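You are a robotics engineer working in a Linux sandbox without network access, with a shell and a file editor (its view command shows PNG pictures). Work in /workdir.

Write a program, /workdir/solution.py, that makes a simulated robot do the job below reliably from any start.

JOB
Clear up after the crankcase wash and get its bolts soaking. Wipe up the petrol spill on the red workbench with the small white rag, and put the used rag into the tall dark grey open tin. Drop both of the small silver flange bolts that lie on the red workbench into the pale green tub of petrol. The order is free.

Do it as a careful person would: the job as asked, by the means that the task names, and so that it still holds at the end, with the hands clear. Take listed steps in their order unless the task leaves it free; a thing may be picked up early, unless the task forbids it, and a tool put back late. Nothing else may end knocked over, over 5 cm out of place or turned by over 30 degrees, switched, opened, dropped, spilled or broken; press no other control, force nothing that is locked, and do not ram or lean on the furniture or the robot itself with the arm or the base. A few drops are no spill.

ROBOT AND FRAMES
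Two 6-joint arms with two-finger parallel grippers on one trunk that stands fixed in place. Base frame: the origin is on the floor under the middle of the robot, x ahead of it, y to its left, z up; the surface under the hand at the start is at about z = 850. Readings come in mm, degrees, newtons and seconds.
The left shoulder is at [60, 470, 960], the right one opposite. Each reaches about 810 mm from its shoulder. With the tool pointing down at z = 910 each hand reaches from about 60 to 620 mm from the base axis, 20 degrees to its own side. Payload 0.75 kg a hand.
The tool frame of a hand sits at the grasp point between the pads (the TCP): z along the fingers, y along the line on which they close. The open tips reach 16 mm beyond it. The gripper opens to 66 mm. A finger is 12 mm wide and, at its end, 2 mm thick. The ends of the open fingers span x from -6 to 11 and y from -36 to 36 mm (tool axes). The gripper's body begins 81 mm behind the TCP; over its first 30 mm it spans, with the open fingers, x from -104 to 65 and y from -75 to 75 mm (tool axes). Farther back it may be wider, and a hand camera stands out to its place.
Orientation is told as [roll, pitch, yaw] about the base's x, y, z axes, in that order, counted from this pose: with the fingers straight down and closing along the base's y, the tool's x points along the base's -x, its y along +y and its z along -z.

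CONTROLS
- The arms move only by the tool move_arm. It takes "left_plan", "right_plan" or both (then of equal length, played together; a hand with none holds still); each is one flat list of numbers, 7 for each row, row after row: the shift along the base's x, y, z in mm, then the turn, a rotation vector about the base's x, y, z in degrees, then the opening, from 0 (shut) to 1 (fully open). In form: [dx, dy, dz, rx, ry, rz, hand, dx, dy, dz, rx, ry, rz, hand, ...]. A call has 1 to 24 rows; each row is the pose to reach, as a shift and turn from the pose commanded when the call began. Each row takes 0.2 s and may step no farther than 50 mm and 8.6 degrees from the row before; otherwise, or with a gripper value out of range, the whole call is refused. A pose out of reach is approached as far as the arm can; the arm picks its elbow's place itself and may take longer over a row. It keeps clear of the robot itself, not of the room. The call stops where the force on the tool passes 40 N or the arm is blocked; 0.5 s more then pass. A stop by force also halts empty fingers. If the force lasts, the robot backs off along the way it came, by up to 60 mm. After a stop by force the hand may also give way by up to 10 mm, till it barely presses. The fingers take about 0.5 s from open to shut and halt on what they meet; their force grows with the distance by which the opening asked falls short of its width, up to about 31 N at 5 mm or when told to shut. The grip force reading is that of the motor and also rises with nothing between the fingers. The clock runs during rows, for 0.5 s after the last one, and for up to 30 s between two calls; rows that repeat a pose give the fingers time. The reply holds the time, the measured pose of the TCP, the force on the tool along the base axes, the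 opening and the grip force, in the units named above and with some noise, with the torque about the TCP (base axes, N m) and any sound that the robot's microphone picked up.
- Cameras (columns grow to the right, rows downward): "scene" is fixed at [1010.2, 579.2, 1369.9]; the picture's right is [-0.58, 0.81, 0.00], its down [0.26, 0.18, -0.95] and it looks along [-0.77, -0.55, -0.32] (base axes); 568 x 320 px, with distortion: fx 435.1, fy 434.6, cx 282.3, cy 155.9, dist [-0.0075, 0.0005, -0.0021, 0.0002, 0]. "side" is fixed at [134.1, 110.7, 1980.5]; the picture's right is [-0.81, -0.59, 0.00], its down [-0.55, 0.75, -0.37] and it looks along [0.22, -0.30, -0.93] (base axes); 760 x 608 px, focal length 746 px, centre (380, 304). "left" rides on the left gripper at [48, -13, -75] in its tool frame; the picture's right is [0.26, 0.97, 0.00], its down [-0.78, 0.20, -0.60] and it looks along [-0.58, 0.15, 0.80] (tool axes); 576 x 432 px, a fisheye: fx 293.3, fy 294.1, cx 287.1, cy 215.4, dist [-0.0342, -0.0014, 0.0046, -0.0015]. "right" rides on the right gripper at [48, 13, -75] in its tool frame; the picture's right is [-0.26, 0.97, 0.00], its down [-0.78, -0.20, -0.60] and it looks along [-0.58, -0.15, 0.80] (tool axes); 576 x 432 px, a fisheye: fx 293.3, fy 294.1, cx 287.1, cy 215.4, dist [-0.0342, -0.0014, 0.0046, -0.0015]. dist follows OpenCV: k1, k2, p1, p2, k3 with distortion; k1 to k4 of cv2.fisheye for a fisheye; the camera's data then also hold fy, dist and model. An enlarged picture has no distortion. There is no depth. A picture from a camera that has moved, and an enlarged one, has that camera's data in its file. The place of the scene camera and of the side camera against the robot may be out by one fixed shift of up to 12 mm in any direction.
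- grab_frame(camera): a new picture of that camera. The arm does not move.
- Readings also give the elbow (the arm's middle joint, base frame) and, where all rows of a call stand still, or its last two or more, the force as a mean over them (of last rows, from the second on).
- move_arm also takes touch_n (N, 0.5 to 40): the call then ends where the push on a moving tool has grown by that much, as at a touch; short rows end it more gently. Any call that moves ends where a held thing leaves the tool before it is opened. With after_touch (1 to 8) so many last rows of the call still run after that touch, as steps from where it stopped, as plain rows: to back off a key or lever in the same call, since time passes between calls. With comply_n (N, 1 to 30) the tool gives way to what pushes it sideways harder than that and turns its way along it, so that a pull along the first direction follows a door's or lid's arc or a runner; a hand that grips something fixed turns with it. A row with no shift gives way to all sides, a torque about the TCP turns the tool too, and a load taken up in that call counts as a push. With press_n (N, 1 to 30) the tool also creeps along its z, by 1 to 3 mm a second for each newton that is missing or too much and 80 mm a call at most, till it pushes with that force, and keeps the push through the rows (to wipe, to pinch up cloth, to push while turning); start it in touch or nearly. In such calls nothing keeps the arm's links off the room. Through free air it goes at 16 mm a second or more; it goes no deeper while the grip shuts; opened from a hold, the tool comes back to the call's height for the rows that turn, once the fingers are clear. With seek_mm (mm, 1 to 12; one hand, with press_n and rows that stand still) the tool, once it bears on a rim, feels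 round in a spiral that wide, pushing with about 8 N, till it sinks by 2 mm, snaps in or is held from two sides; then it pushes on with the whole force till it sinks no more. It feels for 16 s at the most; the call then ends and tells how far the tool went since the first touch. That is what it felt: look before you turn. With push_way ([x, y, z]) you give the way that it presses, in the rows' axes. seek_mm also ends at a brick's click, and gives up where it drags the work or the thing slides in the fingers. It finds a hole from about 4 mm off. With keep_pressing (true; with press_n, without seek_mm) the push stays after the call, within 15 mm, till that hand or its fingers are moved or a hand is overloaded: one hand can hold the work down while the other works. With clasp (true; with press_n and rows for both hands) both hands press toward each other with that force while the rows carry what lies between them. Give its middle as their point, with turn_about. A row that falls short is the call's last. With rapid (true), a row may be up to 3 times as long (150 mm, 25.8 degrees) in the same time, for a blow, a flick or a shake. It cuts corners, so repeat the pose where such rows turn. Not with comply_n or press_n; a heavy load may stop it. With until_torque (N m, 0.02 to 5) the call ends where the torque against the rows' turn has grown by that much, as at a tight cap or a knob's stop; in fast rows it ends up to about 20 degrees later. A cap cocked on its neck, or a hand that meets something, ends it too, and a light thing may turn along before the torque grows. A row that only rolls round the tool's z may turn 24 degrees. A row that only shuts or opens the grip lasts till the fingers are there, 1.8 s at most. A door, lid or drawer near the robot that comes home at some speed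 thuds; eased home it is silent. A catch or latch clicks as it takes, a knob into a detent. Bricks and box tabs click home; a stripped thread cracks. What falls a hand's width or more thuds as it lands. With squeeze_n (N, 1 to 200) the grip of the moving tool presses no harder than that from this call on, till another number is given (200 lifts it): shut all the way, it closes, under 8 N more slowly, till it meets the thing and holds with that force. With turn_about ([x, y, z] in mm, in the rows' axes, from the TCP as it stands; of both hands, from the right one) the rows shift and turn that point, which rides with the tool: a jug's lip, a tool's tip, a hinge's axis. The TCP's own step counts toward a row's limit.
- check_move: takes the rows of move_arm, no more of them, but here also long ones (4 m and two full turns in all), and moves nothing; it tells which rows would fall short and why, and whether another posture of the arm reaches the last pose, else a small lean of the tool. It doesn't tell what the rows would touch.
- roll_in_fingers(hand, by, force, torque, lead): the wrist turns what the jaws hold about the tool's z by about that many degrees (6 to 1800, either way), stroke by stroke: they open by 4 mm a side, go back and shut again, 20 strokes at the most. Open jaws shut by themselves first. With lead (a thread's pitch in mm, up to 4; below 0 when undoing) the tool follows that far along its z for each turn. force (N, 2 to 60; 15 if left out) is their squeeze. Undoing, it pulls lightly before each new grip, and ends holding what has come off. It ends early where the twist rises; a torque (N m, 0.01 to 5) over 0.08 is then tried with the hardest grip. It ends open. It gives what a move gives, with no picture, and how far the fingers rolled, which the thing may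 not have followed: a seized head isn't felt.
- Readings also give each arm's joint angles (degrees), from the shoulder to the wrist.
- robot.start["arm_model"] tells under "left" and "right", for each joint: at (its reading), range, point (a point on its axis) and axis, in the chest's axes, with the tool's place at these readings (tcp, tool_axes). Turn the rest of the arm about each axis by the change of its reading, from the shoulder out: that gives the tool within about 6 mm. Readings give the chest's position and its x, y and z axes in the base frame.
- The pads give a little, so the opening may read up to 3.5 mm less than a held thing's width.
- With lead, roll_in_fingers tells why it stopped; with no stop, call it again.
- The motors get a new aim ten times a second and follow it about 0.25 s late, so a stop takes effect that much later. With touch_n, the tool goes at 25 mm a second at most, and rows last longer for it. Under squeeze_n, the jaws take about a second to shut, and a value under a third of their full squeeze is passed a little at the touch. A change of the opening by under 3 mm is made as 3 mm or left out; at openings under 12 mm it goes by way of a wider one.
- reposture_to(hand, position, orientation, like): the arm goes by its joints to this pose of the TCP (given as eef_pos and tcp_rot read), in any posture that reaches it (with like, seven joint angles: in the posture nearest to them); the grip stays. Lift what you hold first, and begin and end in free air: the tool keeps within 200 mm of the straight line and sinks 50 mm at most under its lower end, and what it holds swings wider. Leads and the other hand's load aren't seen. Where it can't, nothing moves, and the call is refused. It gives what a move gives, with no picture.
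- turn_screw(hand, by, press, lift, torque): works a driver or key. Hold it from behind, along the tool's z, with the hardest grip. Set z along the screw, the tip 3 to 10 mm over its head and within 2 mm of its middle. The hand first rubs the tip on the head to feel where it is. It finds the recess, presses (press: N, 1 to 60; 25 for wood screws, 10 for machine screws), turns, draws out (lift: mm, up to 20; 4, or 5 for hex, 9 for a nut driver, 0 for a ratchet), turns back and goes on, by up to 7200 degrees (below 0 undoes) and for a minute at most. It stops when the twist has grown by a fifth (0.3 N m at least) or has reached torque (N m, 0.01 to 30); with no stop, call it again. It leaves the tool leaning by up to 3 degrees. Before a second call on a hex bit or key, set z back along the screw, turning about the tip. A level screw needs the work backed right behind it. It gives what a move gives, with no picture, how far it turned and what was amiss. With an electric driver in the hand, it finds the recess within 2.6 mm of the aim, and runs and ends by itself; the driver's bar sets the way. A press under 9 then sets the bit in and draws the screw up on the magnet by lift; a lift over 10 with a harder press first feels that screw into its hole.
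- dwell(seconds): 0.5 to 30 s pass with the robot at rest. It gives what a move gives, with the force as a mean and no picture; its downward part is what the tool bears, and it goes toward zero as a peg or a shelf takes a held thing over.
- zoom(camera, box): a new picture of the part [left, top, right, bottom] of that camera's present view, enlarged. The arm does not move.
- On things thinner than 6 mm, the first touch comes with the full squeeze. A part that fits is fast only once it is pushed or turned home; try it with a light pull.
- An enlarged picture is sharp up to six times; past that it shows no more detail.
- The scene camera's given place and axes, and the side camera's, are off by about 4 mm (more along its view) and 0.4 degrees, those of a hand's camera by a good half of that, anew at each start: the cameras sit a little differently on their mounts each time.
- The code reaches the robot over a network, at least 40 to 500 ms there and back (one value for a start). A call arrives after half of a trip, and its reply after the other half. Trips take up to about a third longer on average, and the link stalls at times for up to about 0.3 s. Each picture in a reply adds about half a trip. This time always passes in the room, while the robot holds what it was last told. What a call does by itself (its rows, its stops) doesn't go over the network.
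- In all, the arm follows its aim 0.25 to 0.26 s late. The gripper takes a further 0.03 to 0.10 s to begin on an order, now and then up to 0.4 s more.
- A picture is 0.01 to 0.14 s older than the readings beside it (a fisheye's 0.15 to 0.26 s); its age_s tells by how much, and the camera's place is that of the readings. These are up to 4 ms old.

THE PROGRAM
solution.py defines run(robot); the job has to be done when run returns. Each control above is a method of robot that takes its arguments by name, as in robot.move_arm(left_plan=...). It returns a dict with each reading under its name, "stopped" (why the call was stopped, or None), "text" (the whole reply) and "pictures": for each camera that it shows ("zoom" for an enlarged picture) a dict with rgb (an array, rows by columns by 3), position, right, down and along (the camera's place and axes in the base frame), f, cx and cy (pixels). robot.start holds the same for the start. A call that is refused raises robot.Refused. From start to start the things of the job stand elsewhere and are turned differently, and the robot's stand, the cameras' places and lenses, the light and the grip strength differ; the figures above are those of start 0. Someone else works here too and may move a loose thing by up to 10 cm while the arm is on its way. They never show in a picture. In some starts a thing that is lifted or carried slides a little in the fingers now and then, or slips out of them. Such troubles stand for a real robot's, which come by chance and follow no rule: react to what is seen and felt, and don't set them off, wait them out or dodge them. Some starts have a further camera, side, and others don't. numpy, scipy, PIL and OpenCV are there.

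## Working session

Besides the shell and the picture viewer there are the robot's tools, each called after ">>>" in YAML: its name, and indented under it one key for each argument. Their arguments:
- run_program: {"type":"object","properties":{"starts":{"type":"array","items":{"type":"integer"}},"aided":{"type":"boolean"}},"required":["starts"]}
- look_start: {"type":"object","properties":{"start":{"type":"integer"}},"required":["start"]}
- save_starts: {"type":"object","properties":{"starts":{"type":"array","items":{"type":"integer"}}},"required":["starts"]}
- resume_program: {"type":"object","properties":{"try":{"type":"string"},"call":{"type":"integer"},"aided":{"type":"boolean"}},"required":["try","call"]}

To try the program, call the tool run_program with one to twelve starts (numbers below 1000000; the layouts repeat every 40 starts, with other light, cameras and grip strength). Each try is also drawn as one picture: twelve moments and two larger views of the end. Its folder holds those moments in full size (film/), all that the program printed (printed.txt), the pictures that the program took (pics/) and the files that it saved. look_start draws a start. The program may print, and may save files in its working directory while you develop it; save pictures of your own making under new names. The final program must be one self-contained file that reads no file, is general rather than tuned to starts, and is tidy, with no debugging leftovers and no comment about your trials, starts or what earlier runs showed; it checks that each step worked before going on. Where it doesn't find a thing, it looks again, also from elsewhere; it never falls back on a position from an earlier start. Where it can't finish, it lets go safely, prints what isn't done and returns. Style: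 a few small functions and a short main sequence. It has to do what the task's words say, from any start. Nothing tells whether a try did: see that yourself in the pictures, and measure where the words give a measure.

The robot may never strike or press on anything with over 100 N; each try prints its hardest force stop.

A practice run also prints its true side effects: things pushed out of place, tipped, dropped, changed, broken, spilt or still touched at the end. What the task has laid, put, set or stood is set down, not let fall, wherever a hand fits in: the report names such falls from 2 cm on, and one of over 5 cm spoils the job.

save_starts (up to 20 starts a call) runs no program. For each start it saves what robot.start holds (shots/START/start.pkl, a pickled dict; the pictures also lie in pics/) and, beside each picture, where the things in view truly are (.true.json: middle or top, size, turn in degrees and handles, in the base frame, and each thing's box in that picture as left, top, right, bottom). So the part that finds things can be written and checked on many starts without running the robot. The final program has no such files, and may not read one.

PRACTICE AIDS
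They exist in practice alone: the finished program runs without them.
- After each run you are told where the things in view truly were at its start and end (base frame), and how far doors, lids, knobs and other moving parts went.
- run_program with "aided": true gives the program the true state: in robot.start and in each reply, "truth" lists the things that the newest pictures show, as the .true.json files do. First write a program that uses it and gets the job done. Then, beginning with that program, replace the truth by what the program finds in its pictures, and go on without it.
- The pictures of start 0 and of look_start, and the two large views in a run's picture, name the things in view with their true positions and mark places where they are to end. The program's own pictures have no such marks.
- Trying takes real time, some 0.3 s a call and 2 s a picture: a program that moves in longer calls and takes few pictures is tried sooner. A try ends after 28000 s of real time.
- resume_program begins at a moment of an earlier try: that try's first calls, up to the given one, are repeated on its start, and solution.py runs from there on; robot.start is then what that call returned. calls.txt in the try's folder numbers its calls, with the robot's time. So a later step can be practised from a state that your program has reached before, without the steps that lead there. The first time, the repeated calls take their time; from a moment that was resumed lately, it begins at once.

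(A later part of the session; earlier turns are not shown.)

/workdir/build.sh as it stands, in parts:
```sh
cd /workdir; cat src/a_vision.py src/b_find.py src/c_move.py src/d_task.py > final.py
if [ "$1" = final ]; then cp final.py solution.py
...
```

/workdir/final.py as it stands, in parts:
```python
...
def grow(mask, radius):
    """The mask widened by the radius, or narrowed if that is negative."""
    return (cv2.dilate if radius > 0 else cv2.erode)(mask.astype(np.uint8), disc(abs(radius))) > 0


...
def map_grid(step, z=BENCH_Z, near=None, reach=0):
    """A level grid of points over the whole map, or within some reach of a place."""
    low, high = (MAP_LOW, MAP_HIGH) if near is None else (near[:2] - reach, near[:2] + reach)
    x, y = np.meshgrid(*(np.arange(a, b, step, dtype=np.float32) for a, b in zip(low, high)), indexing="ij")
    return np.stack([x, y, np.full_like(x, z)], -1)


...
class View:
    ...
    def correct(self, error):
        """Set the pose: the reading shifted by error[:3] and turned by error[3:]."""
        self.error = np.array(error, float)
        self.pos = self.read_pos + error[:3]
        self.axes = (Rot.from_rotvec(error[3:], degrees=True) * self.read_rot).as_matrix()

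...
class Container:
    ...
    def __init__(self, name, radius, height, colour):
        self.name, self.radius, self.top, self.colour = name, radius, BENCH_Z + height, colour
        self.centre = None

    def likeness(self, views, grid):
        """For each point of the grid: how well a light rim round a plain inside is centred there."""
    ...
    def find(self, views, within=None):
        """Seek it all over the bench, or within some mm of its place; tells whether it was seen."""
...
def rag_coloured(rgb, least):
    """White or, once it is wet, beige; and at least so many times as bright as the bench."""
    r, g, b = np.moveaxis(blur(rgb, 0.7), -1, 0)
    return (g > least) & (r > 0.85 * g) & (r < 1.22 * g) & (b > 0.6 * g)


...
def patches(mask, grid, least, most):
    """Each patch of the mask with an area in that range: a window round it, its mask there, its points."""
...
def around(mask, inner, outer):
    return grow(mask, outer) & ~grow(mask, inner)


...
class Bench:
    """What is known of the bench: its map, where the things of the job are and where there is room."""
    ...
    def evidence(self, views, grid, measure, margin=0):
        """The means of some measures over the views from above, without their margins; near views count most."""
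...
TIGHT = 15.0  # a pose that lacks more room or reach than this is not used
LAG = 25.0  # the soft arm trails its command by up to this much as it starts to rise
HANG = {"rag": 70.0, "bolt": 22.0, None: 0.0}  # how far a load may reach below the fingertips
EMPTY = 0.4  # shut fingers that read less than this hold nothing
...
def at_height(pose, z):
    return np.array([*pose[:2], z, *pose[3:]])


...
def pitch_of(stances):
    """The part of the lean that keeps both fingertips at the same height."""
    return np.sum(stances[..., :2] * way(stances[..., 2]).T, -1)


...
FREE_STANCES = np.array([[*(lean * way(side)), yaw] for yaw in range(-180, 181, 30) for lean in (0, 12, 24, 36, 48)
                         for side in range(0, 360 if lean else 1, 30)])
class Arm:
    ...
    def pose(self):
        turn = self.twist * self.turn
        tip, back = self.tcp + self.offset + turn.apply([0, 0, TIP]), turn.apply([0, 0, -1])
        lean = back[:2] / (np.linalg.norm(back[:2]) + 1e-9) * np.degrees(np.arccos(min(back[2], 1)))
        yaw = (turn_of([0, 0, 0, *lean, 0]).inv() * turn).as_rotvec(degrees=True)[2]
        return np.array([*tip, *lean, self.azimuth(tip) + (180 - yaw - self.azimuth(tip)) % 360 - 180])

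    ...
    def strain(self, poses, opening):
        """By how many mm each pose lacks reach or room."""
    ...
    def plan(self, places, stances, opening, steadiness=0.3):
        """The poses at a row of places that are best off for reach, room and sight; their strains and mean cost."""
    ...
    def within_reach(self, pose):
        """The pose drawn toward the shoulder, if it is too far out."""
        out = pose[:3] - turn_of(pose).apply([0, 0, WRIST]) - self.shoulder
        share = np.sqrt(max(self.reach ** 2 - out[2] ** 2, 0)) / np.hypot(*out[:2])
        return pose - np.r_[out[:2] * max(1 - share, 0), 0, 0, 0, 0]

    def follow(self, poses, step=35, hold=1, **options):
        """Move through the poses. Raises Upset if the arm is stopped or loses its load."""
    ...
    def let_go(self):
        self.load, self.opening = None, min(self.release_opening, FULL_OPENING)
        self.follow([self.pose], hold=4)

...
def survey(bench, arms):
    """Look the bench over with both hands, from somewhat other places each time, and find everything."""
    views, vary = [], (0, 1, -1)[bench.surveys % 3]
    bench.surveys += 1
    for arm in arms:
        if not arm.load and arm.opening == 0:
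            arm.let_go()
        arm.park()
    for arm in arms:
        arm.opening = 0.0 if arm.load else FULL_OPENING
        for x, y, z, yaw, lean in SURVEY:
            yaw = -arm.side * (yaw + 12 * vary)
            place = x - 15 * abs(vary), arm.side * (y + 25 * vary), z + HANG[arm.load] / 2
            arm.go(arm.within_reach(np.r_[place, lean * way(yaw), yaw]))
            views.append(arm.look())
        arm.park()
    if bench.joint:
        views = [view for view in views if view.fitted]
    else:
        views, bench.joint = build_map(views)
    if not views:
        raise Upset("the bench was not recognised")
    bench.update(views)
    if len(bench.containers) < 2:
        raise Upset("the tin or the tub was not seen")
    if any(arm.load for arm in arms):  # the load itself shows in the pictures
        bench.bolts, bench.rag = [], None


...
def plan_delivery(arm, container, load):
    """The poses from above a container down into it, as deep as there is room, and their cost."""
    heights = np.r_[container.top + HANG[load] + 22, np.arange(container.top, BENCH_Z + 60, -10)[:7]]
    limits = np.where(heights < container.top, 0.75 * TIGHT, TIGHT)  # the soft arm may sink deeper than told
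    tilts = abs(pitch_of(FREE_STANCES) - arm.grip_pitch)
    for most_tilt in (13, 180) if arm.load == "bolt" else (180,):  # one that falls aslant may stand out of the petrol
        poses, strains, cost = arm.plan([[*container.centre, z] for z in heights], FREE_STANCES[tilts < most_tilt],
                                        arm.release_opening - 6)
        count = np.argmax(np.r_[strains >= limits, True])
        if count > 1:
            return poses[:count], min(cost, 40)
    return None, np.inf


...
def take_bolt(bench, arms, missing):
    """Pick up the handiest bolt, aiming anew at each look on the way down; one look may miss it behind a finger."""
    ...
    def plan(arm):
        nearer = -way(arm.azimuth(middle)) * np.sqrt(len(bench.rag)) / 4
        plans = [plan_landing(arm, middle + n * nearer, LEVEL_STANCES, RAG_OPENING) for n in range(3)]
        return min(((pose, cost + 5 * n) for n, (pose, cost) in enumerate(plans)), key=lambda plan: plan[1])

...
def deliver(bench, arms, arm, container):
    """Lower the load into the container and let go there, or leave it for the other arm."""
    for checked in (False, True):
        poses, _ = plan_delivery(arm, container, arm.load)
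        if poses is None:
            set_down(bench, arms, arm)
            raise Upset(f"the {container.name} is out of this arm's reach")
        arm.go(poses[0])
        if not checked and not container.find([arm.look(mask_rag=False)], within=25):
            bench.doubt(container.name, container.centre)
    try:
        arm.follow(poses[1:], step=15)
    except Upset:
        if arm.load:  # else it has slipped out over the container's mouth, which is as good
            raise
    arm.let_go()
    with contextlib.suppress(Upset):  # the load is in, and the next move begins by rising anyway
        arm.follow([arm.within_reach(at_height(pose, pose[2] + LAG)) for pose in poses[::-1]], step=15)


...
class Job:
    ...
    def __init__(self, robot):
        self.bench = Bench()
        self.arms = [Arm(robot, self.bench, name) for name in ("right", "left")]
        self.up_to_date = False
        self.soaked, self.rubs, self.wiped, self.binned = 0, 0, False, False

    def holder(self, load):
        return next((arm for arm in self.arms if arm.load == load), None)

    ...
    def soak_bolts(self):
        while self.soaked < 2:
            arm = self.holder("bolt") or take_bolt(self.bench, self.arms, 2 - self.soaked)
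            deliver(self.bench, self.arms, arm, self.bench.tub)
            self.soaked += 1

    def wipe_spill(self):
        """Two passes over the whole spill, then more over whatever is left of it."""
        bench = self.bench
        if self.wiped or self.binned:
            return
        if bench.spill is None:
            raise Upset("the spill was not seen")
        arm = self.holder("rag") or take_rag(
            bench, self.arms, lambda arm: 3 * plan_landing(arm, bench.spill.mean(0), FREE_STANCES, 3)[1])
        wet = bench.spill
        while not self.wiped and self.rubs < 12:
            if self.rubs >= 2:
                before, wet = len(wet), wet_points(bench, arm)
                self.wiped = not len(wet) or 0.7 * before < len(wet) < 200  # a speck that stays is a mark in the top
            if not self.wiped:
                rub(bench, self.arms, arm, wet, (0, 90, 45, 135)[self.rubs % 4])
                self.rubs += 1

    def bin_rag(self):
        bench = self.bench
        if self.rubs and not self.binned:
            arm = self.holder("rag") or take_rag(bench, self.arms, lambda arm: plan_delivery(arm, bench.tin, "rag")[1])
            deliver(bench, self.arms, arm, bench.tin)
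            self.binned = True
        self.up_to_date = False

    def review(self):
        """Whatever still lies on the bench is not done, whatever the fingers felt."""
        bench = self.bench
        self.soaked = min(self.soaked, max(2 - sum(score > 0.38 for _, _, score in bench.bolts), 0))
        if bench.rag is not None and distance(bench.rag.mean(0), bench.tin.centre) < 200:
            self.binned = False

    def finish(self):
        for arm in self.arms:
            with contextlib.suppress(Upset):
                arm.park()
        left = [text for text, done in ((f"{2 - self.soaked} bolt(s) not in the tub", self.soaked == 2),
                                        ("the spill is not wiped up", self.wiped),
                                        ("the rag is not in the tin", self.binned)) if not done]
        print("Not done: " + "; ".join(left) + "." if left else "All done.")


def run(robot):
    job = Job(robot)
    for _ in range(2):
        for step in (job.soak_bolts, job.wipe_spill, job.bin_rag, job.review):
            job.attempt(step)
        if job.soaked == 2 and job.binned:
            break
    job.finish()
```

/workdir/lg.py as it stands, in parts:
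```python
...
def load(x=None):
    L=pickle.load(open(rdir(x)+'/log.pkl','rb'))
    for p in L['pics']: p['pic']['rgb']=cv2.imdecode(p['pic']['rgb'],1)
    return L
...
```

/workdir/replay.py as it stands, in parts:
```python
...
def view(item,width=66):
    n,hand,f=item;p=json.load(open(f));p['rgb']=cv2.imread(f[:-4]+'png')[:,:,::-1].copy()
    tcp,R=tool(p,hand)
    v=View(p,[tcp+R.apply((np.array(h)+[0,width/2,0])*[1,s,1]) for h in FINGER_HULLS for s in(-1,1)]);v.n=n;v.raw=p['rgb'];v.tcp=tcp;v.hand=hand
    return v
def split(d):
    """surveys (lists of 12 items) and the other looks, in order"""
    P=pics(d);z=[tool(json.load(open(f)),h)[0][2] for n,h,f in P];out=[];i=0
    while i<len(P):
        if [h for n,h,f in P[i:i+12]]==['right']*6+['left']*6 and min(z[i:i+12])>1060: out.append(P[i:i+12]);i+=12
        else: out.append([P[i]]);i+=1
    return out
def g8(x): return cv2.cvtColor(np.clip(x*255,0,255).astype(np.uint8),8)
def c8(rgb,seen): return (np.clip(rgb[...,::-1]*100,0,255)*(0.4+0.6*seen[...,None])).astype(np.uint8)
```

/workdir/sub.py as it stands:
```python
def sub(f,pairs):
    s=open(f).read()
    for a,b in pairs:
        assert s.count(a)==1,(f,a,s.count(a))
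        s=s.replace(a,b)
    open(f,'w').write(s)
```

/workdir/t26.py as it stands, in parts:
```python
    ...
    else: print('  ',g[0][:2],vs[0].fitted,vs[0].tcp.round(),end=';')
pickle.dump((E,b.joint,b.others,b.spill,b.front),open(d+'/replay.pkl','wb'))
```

```bash
cd /workdir; cp -r src src_v16; python3 - <<'E'
from sub import sub
sub('src/c_move.py',[('''LAG = 25.0  # the soft arm trails its command by up to this much as it starts to rise
''','')])
sub('src/b_find.py',[('''        self.centre = None

    def likeness''','''        self.centre, self.count = None, 0  # its place, and how many things have been put in

    def likeness''')])
sub('src/d_task.py',[
('''    tilts = abs(pitch_of(FREE_STANCES) - arm.grip_pitch)
''','''    tilts, opening = abs(pitch_of(FREE_STANCES) - arm.grip_pitch), arm.release_opening - 6
'''),
('''        poses, strains, cost = arm.plan([[*container.centre, z] for z in heights], FREE_STANCES[tilts < most_tilt],
                                        arm.release_opening - 6)
        count = np.argmax(np.r_[strains >= limits, True])
''','''        poses, _, cost = arm.plan([[*container.centre, z] for z in heights], FREE_STANCES[tilts < most_tilt], opening)
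        if load == "bolt":  # the arm trails in height, so a hand that turns in the narrow tub would catch its rim
            poses[:, 3:] = poses[0, 3:]
        count = np.argmax(np.r_[arm.strain(poses, opening) >= limits, True])
'''),
('''        arm.follow(poses[1:], step=15)
    except''','''        if arm.pose[2] > container.top + 30:  # a first step takes up the joints' play
            arm.follow([at_height(poses[1], container.top + 22)], step=15)
        arm.follow(poses[1:], step=15)
    except'''),
('''    arm.let_go()
    with contextlib.suppress(Upset):  # the load is in, and the next move begins by rising anyway
        arm.follow([arm.within_reach(at_height(pose, pose[2] + LAG)) for pose in poses[::-1]], step=15)
''','''    container.count += 1
    arm.let_go()
    arm.follow(poses[-2::-1], step=15)
'''),
('''        self.up_to_date = False
        self.soaked, self.rubs, self.wiped, self.binned = 0, 0, False, False
''','''        self.up_to_date, self.rubs, self.wiped = False, 0, False
'''),
('''        while self.soaked < 2:
            arm = self.holder("bolt") or take_bolt(self.bench, self.arms, 2 - self.soaked)
            deliver(self.bench, self.arms, arm, self.bench.tub)
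            self.soaked += 1
''','''        bench = self.bench
        while bench.tub.count < 2:
            arm = self.holder("bolt") or take_bolt(bench, self.arms, 2 - bench.tub.count)
            deliver(bench, self.arms, arm, bench.tub)
'''),
('if self.wiped or self.binned:','if self.wiped or bench.tin.count:'),
('if self.rubs and not self.binned:','if self.rubs and not bench.tin.count:'),
('''            self.binned = True
''',''),
('''        self.soaked = min(self.soaked, max(''','''        bench.tub.count = min(bench.tub.count, max('''),
('''            self.binned = False
''','''            bench.tin.count = 0
'''),
('''        left = [text for text, done in ((f"{2 - self.soaked} bolt(s) not in the tub", self.soaked == 2),
''','''        soaked, binned = self.bench.tub.count, self.bench.tin.count
        left = [text for text, done in ((f"{2 - soaked} bolt(s) not in the tub", soaked == 2),
'''),
('''("the rag is not in the tin", self.binned))''','''("the rag is not in the tin", binned))'''),
('if job.soaked == 2 and job.binned:','if job.bench.tub.count == 2 and job.bench.tin.count:'),
])
E
cat src/a_vision.py src/b_find.py src/c_move.py src/d_task.py > final.py; awk 'length>120' final.py; grep -nE "self\.soaked|self\.binned|LAG" final.py
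python3 t26.py runs/027_start181025 2>&1 | grep -o "S [0-9]* [0-9]* .*" | cut -c1-150
cat > t47.py <<'E'
from replay import *
import pickle
d=sys.argv[1];E,j,others,_,_=pickle.load(open(d+'/replay.pkl','rb'));rows=[]
for g in [g for g in split(d) if len(g)>1][1:3]:
    vs=[view(i) for i in g]
    for v in vs: v.correct(E[v.n][0])
    b=Bench();b.others=others
    for c in (b.tin,b.tub): c.find(vs)
    grid=map_grid(2.0);W=np.s_[190:320,195:325]
    rgb=np.dstack(b.evidence(vs,grid,lambda rgb,seen:list(np.moveaxis(rgb,-1,0))))
    pale,=b.evidence(vs,grid,lambda rgb,seen:[rag_coloured(rgb,1.5)],margin=5)
    solid=grow(grow(grow(grow(pale>0.6,3),-3)&~others,-5),5)
    print([(p.mean(0).round(),len(p)*4,round(float(pale[w][m].mean()-pale[w][around(m,4,9)].mean()),2)) for w,m,p in patches(solid,grid,500,1e6)])
    rows.append(np.hstack([c8(rgb*0.7,np.ones(pale.shape))[W],g8(pale)[W],g8(others*1.)[W],g8(solid*1.)[W]]))
cv2.imwrite('v/a.jpg',cv2.resize(np.vstack(rows),None,fx=1.4,fy=1.4),[1,88])
E
python3 t47.py runs/027_start181025
```

```text
S 6 12 [(array([ 458., -301.]), 0.58), (array([432.5,  57.5]), 0.76)] rag (array([ 645., -119.]), 6568) [(array([ 299., -185.]), 0.54), (array([ 353.,
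S 109 12 [(array([ 458., -301.]), 0.41), (array([411.5,  33.5]), 0.44)] rag (array([ 419., -127.]), 760) []
S 171 12 [(array([ 458., -301.]), 0.57), (array([411.5,  33.5]), 0.74)] rag (array([ 646., -118.]), 10084) []
S 278 12 [(array([ 458., -301.]), 0.62), (array([411.5,  33.5]), 0.77)] rag None []
[(array([ 419., -127.]), 760, 0.63), (array([ 642., -107.]), 6024, 0.49), (array([709., 124.]), 7440, 0.17), (array([ 668., -303.]), 608, 0.4), (array([ 667., -261.]), 1060, 0.3), (array([771., -88.]), 728, 0.09)]
[(array([ 646., -118.]), 10084, 0.78), (array([ 657., -357.]), 1392, 0.41), (array([656., 128.]), 808, 0.17), (array([ 665., -268.]), 580, 0.47), (array([771., -88.]), 728, -0.01), (array([791., -48.]), 872, 0.13)]
```

View /workdir/v/a.jpg

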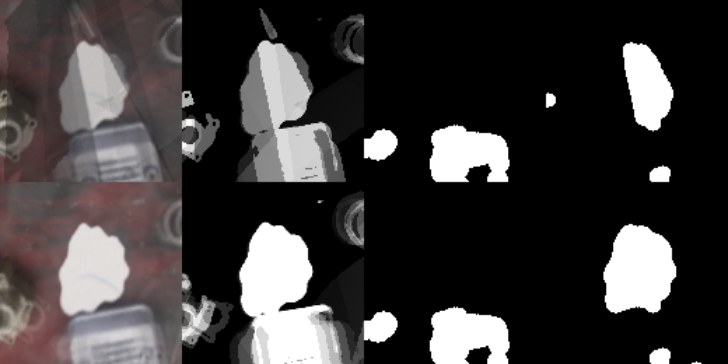

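```bash
cd /workdir; ls; cat build.sh probe.sh; cat src/c_move.py
```

```text
build.sh
exp_head.py
fake.py
final.py
geo.py
last.sh
lg.py
mont.py
off.py
pics
probe.py
probe.sh
probe_tail.py
replay.py
runs
shots
showlog.py
solution.py
solution_021.py
solution_026.py
solution_027.py
spillcheck.py
src
src_v11
src_v12
src_v13
src_v14
src_v15
src_v16
start0
sub.py
sumlog.sh
t1.py
t10.py
t11.py
t12.py
t13.py
t14.py
t15.py
t16.py
t17.py
t18.py
t19.py
t2.py
t20.py
t21.py
t22.py
t23.py
t24.py
t25.py
t26.py
t27.py
t28.py
t29.py
t3.py
t30.py
t31.py
t32.py
t33.py
t34.py
t35.py
t36.py
t37.py
t4.py
t40.py
t41.py
t42.py
t43.py
t44.py
t45.py
t46.py
t47.py
t5.py
t6.py
t7.py
t8.py
t9.py
truth.py
v
wet.pkl
cd /workdir; cat src/a_vision.py src/b_find.py src/c_move.py src/d_task.py > final.py
if [ "$1" = final ]; then cp final.py solution.py
elif [ "$1" = hook ]; then (cat final.py; sed '/^#HOOK/r src/x_hook.py' src/x_debug.py) > solution.py
else cat final.py src/x_debug.py > solution.py; fi
cd /workdir; bash build.sh; cat src/x_probe.py >> solution.py


# ---------------------------------------------------------------- moving the arms
# A pose is the place of the fingertips and a stance: the hand's lean toward x and toward y, and its yaw.

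DOWN = Rot.from_euler("y", 180, degrees=True)
UPPER_ARM, FOREARM, WRIST = 306.0, 300.0, 216.0  # the last is from the wrist to the fingertips
EASY_REACH, REACH = 545.0, 585.0  # from shoulder to wrist; a stretched arm reads its friction as a large force
ROOM = 24.0  # wanted between the arm and a container
TIGHT = 15.0  # a pose that lacks more room or reach than this is not used
HANG = {"rag": 70.0, "bolt": 22.0, None: 0.0}  # how far a load may reach below the fingertips
EMPTY = 0.4  # shut fingers that read less than this hold nothing
FINGER_BALLS = np.array([(0, 2, 10, 6), (2, 7, -8, 10), (3, 14, -30, 15), (-3, 20, -55, 24)], float)  # x, y, z, radius
BODY_BALLS = np.array([(x, y, -96, 15) for x in (-30, 10, 50) for y in (-60, -20, 20, 60)]
                      + [(x, y, -96, 15) for x in (-60, -89) for y in (-25, 25)]
                      + [(48, 0, -85, 25), (0, -35, -135, 40), (0, 35, -135, 40), (0, 0, -195, 48)], float)


def turn_of(poses):
    poses = np.asarray(poses, float)
    lean, yaw = poses[..., [4, 3, 5]] * [-1, 1, 0], poses[..., 3:] * [0, 0, 1]
    return Rot.from_rotvec(lean, degrees=True) * Rot.from_rotvec(yaw, degrees=True) * DOWN


def way(degrees):
    return np.array([np.cos(np.radians(degrees)), np.sin(np.radians(degrees))])


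def at_height(pose, z):
    return np.array([*pose[:2], z, *pose[3:]])


def in_steps(poses, step):
    """The path through the poses, after the first, in steps of at most that many mm and 7 degrees."""
    path = []
    for a, b in zip(poses, poses[1:]):
        turn = np.linalg.norm((b - a)[3:5]) + abs((b - a)[5])
        count = int(max(np.linalg.norm((b - a)[:3]) / step, turn / 7)) + 1
        path.extend(np.linspace(a, b, count + 1)[1:])


def pitch_of(stances):
    """The part of the lean that keeps both fingertips at the same height."""
    return np.sum(stances[..., :2] * way(stances[..., 2]).T, -1)


def level_stances(yaws, rolls=(0,)):
    """Stances in which both fingertips are at the same height."""
    return np.array([[*(pitch * way(yaw) + roll * way(yaw + 90)), yaw]
                     for yaw in yaws for pitch in range(-45, 46, 5) for roll in rolls])


FREE_STANCES = np.array([[*(lean * way(side)), yaw] for yaw in range(-180, 181, 30) for lean in (0, 12, 24, 36, 48)
                         for side in range(0, 360 if lean else 1, 30)])


class Arm:
    """One arm, with the correction that turns its readings into the true pose of the hand."""

    def __init__(self, robot, bench, name):
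        self.robot, self.bench, self.name = robot, bench, name
        self.side = 1 if name == "left" else -1
        self.shoulder = np.add(robot.start["arm_model"][name]["point"][1], robot.start["chest position"])
        self.offset, self.twist = np.zeros(3), Rot.identity()
        self.opening, self.load, self.grip_pitch, self.reach = FULL_OPENING, None, 0.0, REACH
        self.read(robot.start)

    def read(self, reply):
        self.tcp, self.width = np.array(reply[f"{self.name}_eef_pos"]), reply[f"{self.name}_width"]
        self.turn = Rot.from_euler("xyz", reply[f"{self.name}_tcp_rot"], degrees=True) * DOWN

    def azimuth(self, places):
        return np.degrees(np.arctan2(places[..., 1] - self.shoulder[1], places[..., 0] - self.shoulder[0]))

    @property
    def pose(self):
        turn = self.twist * self.turn
        tip, back = self.tcp + self.offset + turn.apply([0, 0, TIP]), turn.apply([0, 0, -1])
        lean = back[:2] / (np.linalg.norm(back[:2]) + 1e-9) * np.degrees(np.arccos(min(back[2], 1)))
        yaw = (turn_of([0, 0, 0, *lean, 0]).inv() * turn).as_rotvec(degrees=True)[2]
        return np.array([*tip, *lean, self.azimuth(tip) + (180 - yaw - self.azimuth(tip)) % 360 - 180])

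    @property
    def release_opening(self):
        return max(self.width + 10, 26.0) if self.opening == 0 else 26.0

    def strain(self, poses, opening):
        """By how many mm each pose lacks reach or room."""
        axes = turn_of(poses).as_matrix()
        wrist = poses[:, :3] - WRIST * axes[..., 2]
        out, span = wrist - self.shoulder, np.linalg.norm(wrist - self.shoulder, axis=1)
        rise = np.arcsin(out[:, 2] / span) + np.arccos(
            np.clip((UPPER_ARM ** 2 + span ** 2 - FOREARM ** 2) / (2 * UPPER_ARM * span), -1, 1))
        elbow = self.shoulder + UPPER_ARM * np.c_[(way(self.azimuth(wrist)) * np.cos(rise)).T, np.sin(rise)]
        bend = np.degrees(np.arccos(np.clip(np.sum((wrist - elbow) * axes[..., 2], 1) / FOREARM, -1, 1)))
        beyond = np.max([span - self.reach, bend - 120, 20 - bend, abs(poses[:, 5] - self.azimuth(wrist)) - 140], 0)
        fingers = FINGER_BALLS + [0, opening / 2, 0, 0]
        balls = np.vstack([fingers, fingers * [1, -1, 1, 1], BODY_BALLS])
        points = np.hstack([poses[:, None, :3] + (balls[:, :3] - [0, 0, TIP]) @ axes.transpose(0, 2, 1),
                            wrist[:, None] + np.array([[0.15], [0.3], [0.5], [0.7]]) * (elbow - wrist)[:, None]])
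        radii, body = np.r_[balls[:, 3], [38] * 4], np.s_[:, 2 * len(fingers):]
        walls, others = (gap - radii for gap in self.bench.gaps(points))
        gap = np.minimum(walls.min(1), (points[..., 2] - radii - BENCH_Z)[body].min(1))
        return (3 * beyond.clip(0) + 0.1 * (span - EASY_REACH).clip(0)
                + (ROOM - gap).clip(0) + 0.4 * (ROOM - others[body].min(1)).clip(0))

    def plan(self, places, stances, opening, steadiness=0.3):
        """The poses at a row of places that are best off for reach, room and sight; their strains and mean cost."""
        poses = np.dstack(np.broadcast_arrays(np.array(places)[:, None], stances[None]))
        strains = self.strain(poses.reshape(-1, 6), opening).reshape(poses.shape[:2])
        glance = np.degrees(np.arccos(-turn_of(poses[0]).apply([-0.6, 0, 0.8])[:, 2]))
        costs = (strains + strains ** 2 / 20 + 0.12 * distance(stances, [0, 0]) + 0.15 * (glance - 50).clip(0)
                 + 0.02 * abs(stances[:, 2] - self.azimuth(poses[0, 0])))
        change = steadiness * np.linalg.norm(stances[:, None] - stances, axis=-1)
        for i in range(len(costs) - 2, -1, -1):
            costs[i] += (costs[i + 1] + change).min(1)
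        chosen = [costs[0].argmin()]
        for row in costs[1:]:
            chosen.append((row + change[chosen[-1]]).argmin())
        index = np.arange(len(chosen)), chosen
        return poses[index], strains[index], costs[0].min() / len(costs)

    def within_reach(self, pose):
        """The pose drawn toward the shoulder, if it is too far out."""
        out = pose[:3] - turn_of(pose).apply([0, 0, WRIST]) - self.shoulder
        share = np.sqrt(max(self.reach ** 2 - out[2] ** 2, 0)) / np.hypot(*out[:2])
        return pose - np.r_[out[:2] * max(1 - share, 0), 0, 0, 0, 0]

    def follow(self, poses, step=35, hold=1, **options):
        """Move through the poses. Raises Upset if the arm is stopped or loses its load."""
        path = in_steps([self.pose, *poses], step)
        path = np.vstack([path] + [path[-1]] * hold)
        tcp, turn = self.tcp, self.turn
        for part in np.array_split(path, (len(path) + 19) // 20):
            tcps = part[:, :3] - turn_of(part).apply([0, 0, TIP]) - self.offset
            turns = self.twist.inv() * turn_of(part)
            rows = np.c_[tcps - tcp, (turns * turn.inv()).as_rotvec(degrees=True),
                         np.full(len(part), self.opening / FULL_OPENING)]
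            try:
                reply = self.robot.move_arm(**{f"{self.name}_plan": rows.ravel().tolist()}, **options)
            except self.robot.Refused as refusal:
                raise Upset(f"a move was refused: {refusal}") from refusal
            self.read(reply)
            tcp, turn = tcps[-1], turns[-1]
            if self.load and self.width < EMPTY:
                lost, self.load = self.load, None
                raise Upset(f"the {lost} slipped out of the fingers")
            if reply["stopped"]:
                self.reach = max(self.reach - 15, EASY_REACH)
                raise Upset(f"the {self.name} arm was stopped: {reply['stopped']}")

    def press(self, poses, force, **options):
        self.follow(poses, press_n=force, push_way=[0, 0, -1], **options)

    def touch_down(self, pose, force):
        """Come down close above the bench, then on till the fingers press on it."""
        for _ in range(3):
            if self.pose[2] > BENCH_Z + 10:
                self.follow([at_height(pose, BENCH_Z + 6)], step=15)
        self.press([self.pose], force, hold=6)

    def lift(self, height):
        self.follow([self.within_reach(at_height(self.pose, BENCH_Z + height))], step=20)

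    def go(self, goal):
        """Rise, cross and come down to the goal, by the lowest route that has room."""
        start, routes = self.pose, []
        for extra, share in itertools.product(range(0, 241, 30), (0.5, 0.15, 0.85)):
            height = max(start[2], goal[2]) + extra
            up, down = (self.within_reach(at_height(pose, height)) for pose in (start, goal))
            turning = np.r_[(up + down)[:3] / 2, up[3:] + share * (down - up)[3:]]
            path = in_steps([start, up, turning, down, goal], 15)
            under = self.bench.gaps(path[:, :3] - [0, 0, HANG[self.load]])[0]
            lack = self.strain(path, self.opening) + (ROOM + HANG[self.load] / 3 - under).clip(0)
            routes.append((np.sum(lack ** 2) / 20 + extra / 10 + abs(share - 0.5), [up], [turning, down], [goal]))
        for leg in min(routes, key=lambda route: route[0])[1:]:
            if np.linalg.norm(leg[-1] - self.pose) > 4:
                self.follow(leg)

    def hover(self, pose, height, least_opening):
        """Go above the pose, with the fingers as far open and out of the picture as there is room for."""
        above = self.within_reach(at_height(pose, BENCH_Z + height))
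        openings = np.linspace(FULL_OPENING, least_opening, 4)
        self.opening = min(openings, key=lambda opening: self.strain(above[None], opening)[0] // 5)
        self.go(above)

    def look(self, mask_rag=True):
        """Take a picture with the hand's camera and correct the hand's pose by it, if it fits the map."""
        picture = self.robot.grab_frame(camera=self.name)["pictures"][self.name]
        in_the_way = [self.tcp + self.turn.apply((np.array(hull) + [0, self.width / 2, 0]) * [1, side, 1])
                      for hull in FINGER_HULLS for side in (-1, 1)]
        if self.load == "rag" and mask_rag:
            in_the_way.append(self.tcp + np.array([[*(radius * way(angle)), z] for angle in range(0, 360, 60)
                                                   for radius, z in ((20, -10), (55, -80))]))
        view = View(picture, in_the_way)
        lever = view.read_pos - self.tcp
        view.correct(np.r_[self.offset + self.twist.apply(lever) - lever, self.twist.as_rotvec(degrees=True)])
        if self.bench.joint:
            locate(view, self.bench.joint)
        self.twist = Rot.from_rotvec(view.error[3:], degrees=True)
        self.offset = view.pos - self.twist.apply(lever) - self.tcp
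        return view

    def let_go(self):
        self.load, self.opening = None, min(self.release_opening, FULL_OPENING)
        self.follow([self.pose], hold=4)

    def park(self):
        rest = np.array([300.0, self.side * 470.0, 1140.0, 0, 0, 0])
        if np.linalg.norm(self.pose - rest) > 30:
            self.go(rest)
```

```bash
cd /workdir; cat src/d_task.py; cat src/x_probe.py; cat src/x_hook.py
```

```text
# ---------------------------------------------------------------- skills

SURVEY = [(290, 400, 1104, 0, 10), (280, 130, 1094, 20, 10), (390, 160, 1074, 15, 0),  # x, y, z, yaw, lean; left arm
          (350, 140, 1074, 75, 8), (370, 310, 1094, 75, 12), (350, 470, 1104, 75, 12)]
RAG_OPENING = 40.0
LEVEL_STANCES = level_stances(range(-180, 181, 10))


def survey(bench, arms):
    """Look the bench over with both hands, from somewhat other places each time, and find everything."""
    views, vary = [], (0, 1, -1)[bench.surveys % 3]
    bench.surveys += 1
    for arm in arms:
        if not arm.load and arm.opening == 0:
            arm.let_go()
        arm.park()
    for arm in arms:
        arm.opening = 0.0 if arm.load else FULL_OPENING
        for x, y, z, yaw, lean in SURVEY:
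            yaw = -arm.side * (yaw + 12 * vary)
            place = x - 15 * abs(vary), arm.side * (y + 25 * vary), z + HANG[arm.load] / 2
            arm.go(arm.within_reach(np.r_[place, lean * way(yaw), yaw]))
            views.append(arm.look())
        arm.park()
    if bench.joint:
        views = [view for view in views if view.fitted]
    else:
        views, bench.joint = build_map(views)
    if not views:
        raise Upset("the bench was not recognised")
    bench.update(views)
    if len(bench.containers) < 2:
        raise Upset("the tin or the tub was not seen")
    if any(arm.load for arm in arms):  # the load itself shows in the pictures
        bench.bolts, bench.rag = [], None


def plan_landing(arm, place, stances, opening, limit=TIGHT):
    """The pose in which to come down on a place of the bench, and its cost; no pose if there is no way."""
    poses, strains, cost = arm.plan([[*place, BENCH_Z + up] for up in (0, 30, 60)], stances, opening, steadiness=9)
    return (poses[0], cost) if strains.max() < limit else (None, np.inf)


def plan_delivery(arm, container, load):
    """The poses from above a container down into it, as deep as there is room, and their cost."""
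    heights = np.r_[container.top + HANG[load] + 22, np.arange(container.top, BENCH_Z + 60, -10)[:7]]
    limits = np.where(heights < container.top, 0.75 * TIGHT, TIGHT)  # the soft arm may sink deeper than told
    tilts, opening = abs(pitch_of(FREE_STANCES) - arm.grip_pitch), arm.release_opening - 6
    for most_tilt in (13, 180) if arm.load == "bolt" else (180,):  # one that falls aslant may stand out of the petrol
        poses, _, cost = arm.plan([[*container.centre, z] for z in heights], FREE_STANCES[tilts < most_tilt], opening)
        if load == "bolt":  # the arm trails in height, so a hand that turns in the narrow tub would catch its rim
            poses[:, 3:] = poses[0, 3:]
        count = np.argmax(np.r_[arm.strain(poses, opening) >= limits, True])
        if count > 1:
            return poses[:count], min(cost, 40)
    return None, np.inf


def choose_arm(arms, cost_to_take, cost_to_bring):
    """The arm that is best placed to take a thing and bring it where it is needed; the other one parks."""
    costs = [2 * cost_to_take(arm) + min(cost_to_bring(arm), 100) for arm in arms]
    if min(costs) == np.inf:
        raise Upset("no hand gets at the thing")
    arms[1 - int(np.argmin(costs))].park()
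    return arms[int(np.argmin(costs))]


def pinch(arm, pose, opening, force, load):
    """Come down on the bench, shut the fingers there and lift; checks that they hold something."""
    arm.opening = opening
    arm.touch_down(pose, force)
    arm.opening = 0.0
    arm.press([arm.pose], force, hold=5)
    arm.lift(80)
    if arm.width < EMPTY:
        raise Upset(f"the fingers missed the {load}")
    arm.load, arm.grip_pitch = load, pitch_of(pose[3:])


def plan_bolt_grip(arm, place, heading):
    """Pose, cost and opening for a bolt: across its shank or, close by a container, aslant or by its ends."""
    for skews, opening, limit, penalty in (((0,), 28, TIGHT, 0), ((-30, 30), 28, TIGHT, 20), ((90,), 54, ROOM, 60)):
        yaws = [heading + skew + half_turns for skew in skews for half_turns in range(-360, 361, 180)]
        pose, cost = plan_landing(arm, place, level_stances(yaws, (0, -6, 6)), opening, limit)
        if pose is not None:
            break
    return pose, cost + penalty, opening


def take_bolt(bench, arms, missing):
    """Pick up the handiest bolt, aiming anew at each look on the way down; one look may miss it behind a finger."""
    if not bench.bolts:
        raise Upset("a bolt was not seen")
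    costs = [min(plan_bolt_grip(arm, *bolt[:2])[1] for arm in arms) for bolt in bench.bolts[:missing]]
    place, heading, _ = bench.bolts.pop(np.argmin(costs))
    arm = choose_arm(arms, lambda arm: plan_bolt_grip(arm, place, heading)[1],
                     lambda arm: plan_delivery(arm, bench.tub, "bolt")[1])
    pose, _, opening = plan_bolt_grip(arm, place, heading)
    for height in (80, 35):
        for _ in range(2):
            arm.hover(pose, height, opening)
            seen = [middle for middle, turn, _ in bench.find_bolts([arm.look()], map_grid(1.0, BENCH_Z + 5, place, 70))
                    if distance(middle, place) < 14 and abs(way(turn) @ way(heading)) > 0.95]
            if seen:
                pose[:2] = seen[0]
                break
        else:
            raise Upset("the bolt is no longer where it was")
    pinch(arm, pose, opening, 2, "bolt")
    return arm


def take_rag(bench, arms, cost_to_bring):
    """Pinch up the rag at its middle, or somewhat nearer if that is hard to reach."""
    def plan(arm):
        nearer = -way(arm.azimuth(middle)) * np.sqrt(len(bench.rag)) / 4
        plans = [plan_landing(arm, middle + n * nearer, LEVEL_STANCES, RAG_OPENING) for n in range(3)]
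        return min(((pose, cost + 5 * n) for n, (pose, cost) in enumerate(plans)), key=lambda plan: plan[1])

    if bench.rag is None:
        raise Upset("the rag was not seen")
    middle = bench.rag.mean(0)
    arm = choose_arm(arms, lambda arm: plan(arm)[1], cost_to_bring)
    pose = plan(arm)[0]
    for height in (100, 45):
        arm.hover(pose, height, RAG_OPENING)
        if not bench.rag_in_place(arm.look()):
            bench.doubt("rag", middle)
    pinch(arm, pose, RAG_OPENING, 6, "rag")
    bench.rag = None
    return arm


def set_down(bench, arms, arm):
    """Lay the load on a free spot of the bench that both arms reach."""
    spots = map_grid(10.0).reshape(-1, 3)
    room = [spots[:, 0] - bench.front + 20, bench.gaps(spots)[1]]
    room += [distance(spots, container.centre) - container.radius - 30 for container in bench.containers]
    room += [650 - distance(spots, each.shoulder) for each in arms]
    room += [distance(spots, bolt[0]) for bolt in bench.bolts]
    pose, _ = plan_landing(arm, spots[np.argmax(np.min(room, 0)), :2], LEVEL_STANCES, arm.release_opening)
    if pose is None:
        raise Upset("there is no free spot on the bench")
    arm.go(at_height(pose, BENCH_Z + 70))
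    arm.look()
    arm.touch_down(pose, 2)
    arm.let_go()
    arm.lift(90)


def deliver(bench, arms, arm, container):
    """Lower the load into the container and let go there, or leave it for the other arm."""
    for checked in (False, True):
        poses, _ = plan_delivery(arm, container, arm.load)
        if poses is None:
            set_down(bench, arms, arm)
            raise Upset(f"the {container.name} is out of this arm's reach")
        arm.go(poses[0])
        if not checked and not container.find([arm.look(mask_rag=False)], within=25):
            bench.doubt(container.name, container.centre)
    try:
        if arm.pose[2] > container.top + 30:  # a first step takes up the joints' play
            arm.follow([at_height(poses[1], container.top + 22)], step=15)
        arm.follow(poses[1:], step=15)
    except Upset:
        if arm.load:  # else it has slipped out over the container's mouth, which is as good
            raise
    container.count += 1
    arm.let_go()
    arm.follow(poses[-2::-1], step=15)


def lanes(bench, wet, direction):
    """A to-and-fro path on the bench over the wet points that keeps off the containers."""
    axes = np.array([way(direction), way(direction + 90)])
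    along, across = axes @ wet.T
    places = []
    for lane, offset in enumerate(np.linspace(across.min() - 5, across.max() + 5, int(np.ptp(across) / 17) + 2)):
        near = along[abs(across - offset) < 14]
        if len(near):
            stops = np.linspace(near.min() - 20, near.max() + 20, int(np.ptp(near) / 14) + 4)
            places += [[stop, offset] @ axes for stop in stops[::-1 if lane % 2 else 1]]
    places = np.array(places)
    for c in bench.containers:
        places = c.centre + (places - c.centre) * ((c.radius + 32) / distance(places, c.centre)).clip(1)[:, None]
    return np.c_[places, np.full(len(places), BENCH_Z + 2)]


def rub(bench, arms, arm, wet, direction):
    """Press the rag on the bench and pass it once over the wet points, or leave it for the other arm."""
    poses, strains, _ = arm.plan(lanes(bench, wet, direction), FREE_STANCES, 3)
    if np.mean(strains < TIGHT) < 0.6:
        set_down(bench, arms, arm)
        raise Upset("the spill is out of this arm's reach")
    poses = poses[strains < TIGHT]
    arm.go(at_height(poses[0], BENCH_Z + 70))
    arm.look()
    arm.touch_down(poses[0], 3)
    arm.press([at_height(pose, arm.pose[2]) for pose in poses], 3, step=18)
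    arm.lift(100)


def wet_points(bench, arm):
    """Look at the spill past the hanging rag, from as many sides as it takes; gives what is still wet."""
    middle, views = bench.spill.mean(0), []
    plans = [arm.plan([[*(middle - 140 * way(yaw + 97 * arm.side)), BENCH_Z + 125]], level_stances([yaw]), 3)
             for yaw in range(-180, 181, 30)]
    for poses, strains, _ in sorted(plans, key=lambda plan: plan[2])[:4]:
        if strains[0] < TIGHT:
            arm.go(poses[0])
            views.append(arm.look())
            wet, share = bench.still_wet(views)
            if share > 0.95 or len(wet):
                return wet
    raise Upset("the place of the spill could not be seen")


# ---------------------------------------------------------------- the job

class Job:
    """The steps of the job and how far they have got. A step that is done does nothing."""

    def __init__(self, robot):
        self.bench = Bench()
        self.arms = [Arm(robot, self.bench, name) for name in ("right", "left")]
        self.up_to_date, self.rubs, self.wiped = False, 0, False

    def holder(self, load):
        return next((arm for arm in self.arms if arm.load == load), None)

    def attempt(self, step):
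        """Try a step a few times, looking the bench over after each upset; if it fails, lay the load down."""
        for _ in range(6):
            try:
                if not self.up_to_date:
                    survey(self.bench, self.arms)
                    self.up_to_date = True
                return step()
            except Upset as upset:
                print(f"Looking again: {upset}.")
                self.up_to_date = False
        for arm in self.arms * 2:
            if arm.load:
                with contextlib.suppress(Upset):
                    set_down(self.bench, self.arms, arm)

    def soak_bolts(self):
        bench = self.bench
        while bench.tub.count < 2:
            arm = self.holder("bolt") or take_bolt(bench, self.arms, 2 - bench.tub.count)
            deliver(bench, self.arms, arm, bench.tub)

    def wipe_spill(self):
        """Two passes over the whole spill, then more over whatever is left of it."""
        bench = self.bench
        if self.wiped or bench.tin.count:
            return
        if bench.spill is None:
            raise Upset("the spill was not seen")
        arm = self.holder("rag") or take_rag(
            bench, self.arms, lambda arm: 3 * plan_landing(arm, bench.spill.mean(0), FREE_STANCES, 3)[1])
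        wet = bench.spill
        while not self.wiped and self.rubs < 12:
            if self.rubs >= 2:
                before, wet = len(wet), wet_points(bench, arm)
                self.wiped = not len(wet) or 0.7 * before < len(wet) < 200  # a speck that stays is a mark in the top
            if not self.wiped:
                rub(bench, self.arms, arm, wet, (0, 90, 45, 135)[self.rubs % 4])
                self.rubs += 1

    def bin_rag(self):
        bench = self.bench
        if self.rubs and not bench.tin.count:
            arm = self.holder("rag") or take_rag(bench, self.arms, lambda arm: plan_delivery(arm, bench.tin, "rag")[1])
            deliver(bench, self.arms, arm, bench.tin)
        self.up_to_date = False

    def review(self):
        """Whatever still lies on the bench is not done, whatever the fingers felt."""
        bench = self.bench
        bench.tub.count = min(bench.tub.count, max(2 - sum(score > 0.38 for _, _, score in bench.bolts), 0))
        if bench.rag is not None and distance(bench.rag.mean(0), bench.tin.centre) < 200:
            bench.tin.count = 0

    def finish(self):
        for arm in self.arms:
            with contextlib.suppress(Upset):
                arm.park()
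        soaked, binned = self.bench.tub.count, self.bench.tin.count
        left = [text for text, done in ((f"{2 - soaked} bolt(s) not in the tub", soaked == 2),
                                        ("the spill is not wiped up", self.wiped),
                                        ("the rag is not in the tin", binned)) if not done]
        print("Not done: " + "; ".join(left) + "." if left else "All done.")


def run(robot):
    job = Job(robot)
    for _ in range(2):
        for step in (job.soak_bolts, job.wipe_spill, job.bin_rag, job.review):
            job.attempt(step)
        if job.bench.tub.count == 2 and job.bench.tin.count:
            break
    job.finish()
Job.wipe_spill=Job.bin_rag=Job.review=lambda s:None
_f=Arm.follow
def _g(arm,poses,**k):
    if len(poses) and distance(poses[-1],arm.bench.tub.centre if arm.bench.tub.centre is not None else [0,0])<15 and poses[-1][2]<1000: say('      plan',[rnd(p) for p in poses],'strain',rnd(arm.strain(np.array(poses),20)))
    _f(arm,poses,**k)
Arm.follow=_g
SCEN={(418,-453):'M',(465,-339):'B',(368,-9):'N',(338,-29):'J',(422,-401):'O',(399,-334):'A',(420,-396):'C',(462,-441):'J',(454,-45):'L',(413,-365):'M',(422,-91):'P'}
H=dict(s='',done=set(),rubs=0,phase='')
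def once(k):
    if k in H['done']: return False
    H['done'].add(k);say('   HOOK',H['s'],k);return True
def slip(arm):
    o=arm.robot.move_arm(**{arm.name+'_plan':[0,0,0,0,0,0,.3]*6+[0,0,0,0,0,0,0]*5});arm.read(o)
def before(owner,name,pre):
    g=owner[name] if isinstance(owner,dict) else getattr(owner,name)
    def f(*a,**k): pre(*a,**k);return g(*a,**k)
    if isinstance(owner,dict): owner[name]=f
    else: setattr(owner,name,f)
def _init(job,robot):
    for t in robot.start.get('truth',[]):
        if 'tin' in t['name']:
            for k,v in SCEN.items():
                if distance(k,t['centre'])<2.5: H['s']=v
before(Job,'__init__',_init)
def _rub(*a): H['rubs']+=1;H['phase']='rub';H['n']=0
before(globals(),'rub',_rub)
def _deliver(bench,arms,arm,c):
    H['phase']=c.name;H['n']=0;s=H['s']
    if s=='F' and c.name=='tub' and 'slip' in H['done'] and once('shift tub'): c.centre=c.centre+[-40,-45]
    if s in 'MNO' and s and c.name=='tub' and once('near'):
        gap={'M':14,'N':18,'O':32}[s];best=None
        for ang in range(0,360,30):
            p=c.centre+way(ang)*(c.radius+gap+8);yaw=arm.pose[5]
            # the bolt lies along the tool's x; turn the hand so that it lies along the wall
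            st=level_stances([ang+90+k for k in range(-540,361,180)],(0,-12,12,-24,24,-33,33))
            q,cost=plan_landing(arm,p,st,12)
            if q is not None and p[0]>bench.front+25 and (best is None or cost<best[0]): best=cost,q
        q=best[1];say('   HOOK at',rnd(q));arm.go(at_height(q,920));arm.look();arm.follow([at_height(q,862)],step=10);arm.load=None;arm.opening=13.;arm.follow([arm.pose],hold=5);arm.lift(90);arm.opening=26.
        raise Upset('hook left the bolt by the tub')
    if s=='P' and c.name=='tin' and once('shift tin'): c.centre=c.centre+[-30,45]
    if s=='G' and c.name=='tin' and once('shift tin'): c.centre=c.centre+[-40,50]
before(globals(),'deliver',_deliver)
def _bolt(bench,arms,missing):
    H['phase']=''
    if H['s']=='G' and once('shift bolt'): b=bench.bolts[0];bench.bolts[0]=(b[0]+[30,-45],b[1],b[2])
before(globals(),'take_bolt',_bolt)
def _rag(bench,arms,c):
    H['phase']=''
    if H['s']=='G' and once('shift rag'): bench.rag=bench.rag+[-50,-20]
before(globals(),'take_rag',_rag)
_pinch=pinch
def pinch(arm,pose,opening,force,load):
    if H['s']=='I' and load=='rag' and once('edge'): pose=pose+[-38,-12,0,0,0,0]
    _pinch(arm,pose,opening,force,load)
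    if H['s']=='K' and load=='bolt' and once('slip'): slip(arm)
    if H['s']=='B' and load=='rag' and once('slip'): slip(arm)
_f=Arm.follow
def follow(arm,poses,*a,**k):
    s,ph=H['s'],H['phase'];H['n']=H.get('n',0)+1
    half=(s=='L' and ph=='tin' or s=='F' and ph=='tub') and len(poses)==2 and arm.load
    if half and once('slip'): _f(arm,[(arm.pose+poses[0])/2]);slip(arm)
    _f(arm,poses,*a,**k)
    if arm.load=='rag':
        if s=='A' and H['rubs']==2 and H['n']==1 and once('slip'): slip(arm)
        if s=='C' and ph=='tin' and H['n']==1 and once('slip'): slip(arm)
        if s=='D' and len(poses)>10 and once('slip'): slip(arm)
Arm.follow=follow
def _wet(bench,arm):
    if H['s']=='J' and once('slip'): slip(arm)
before(globals(),'wet_points',_wet)
```

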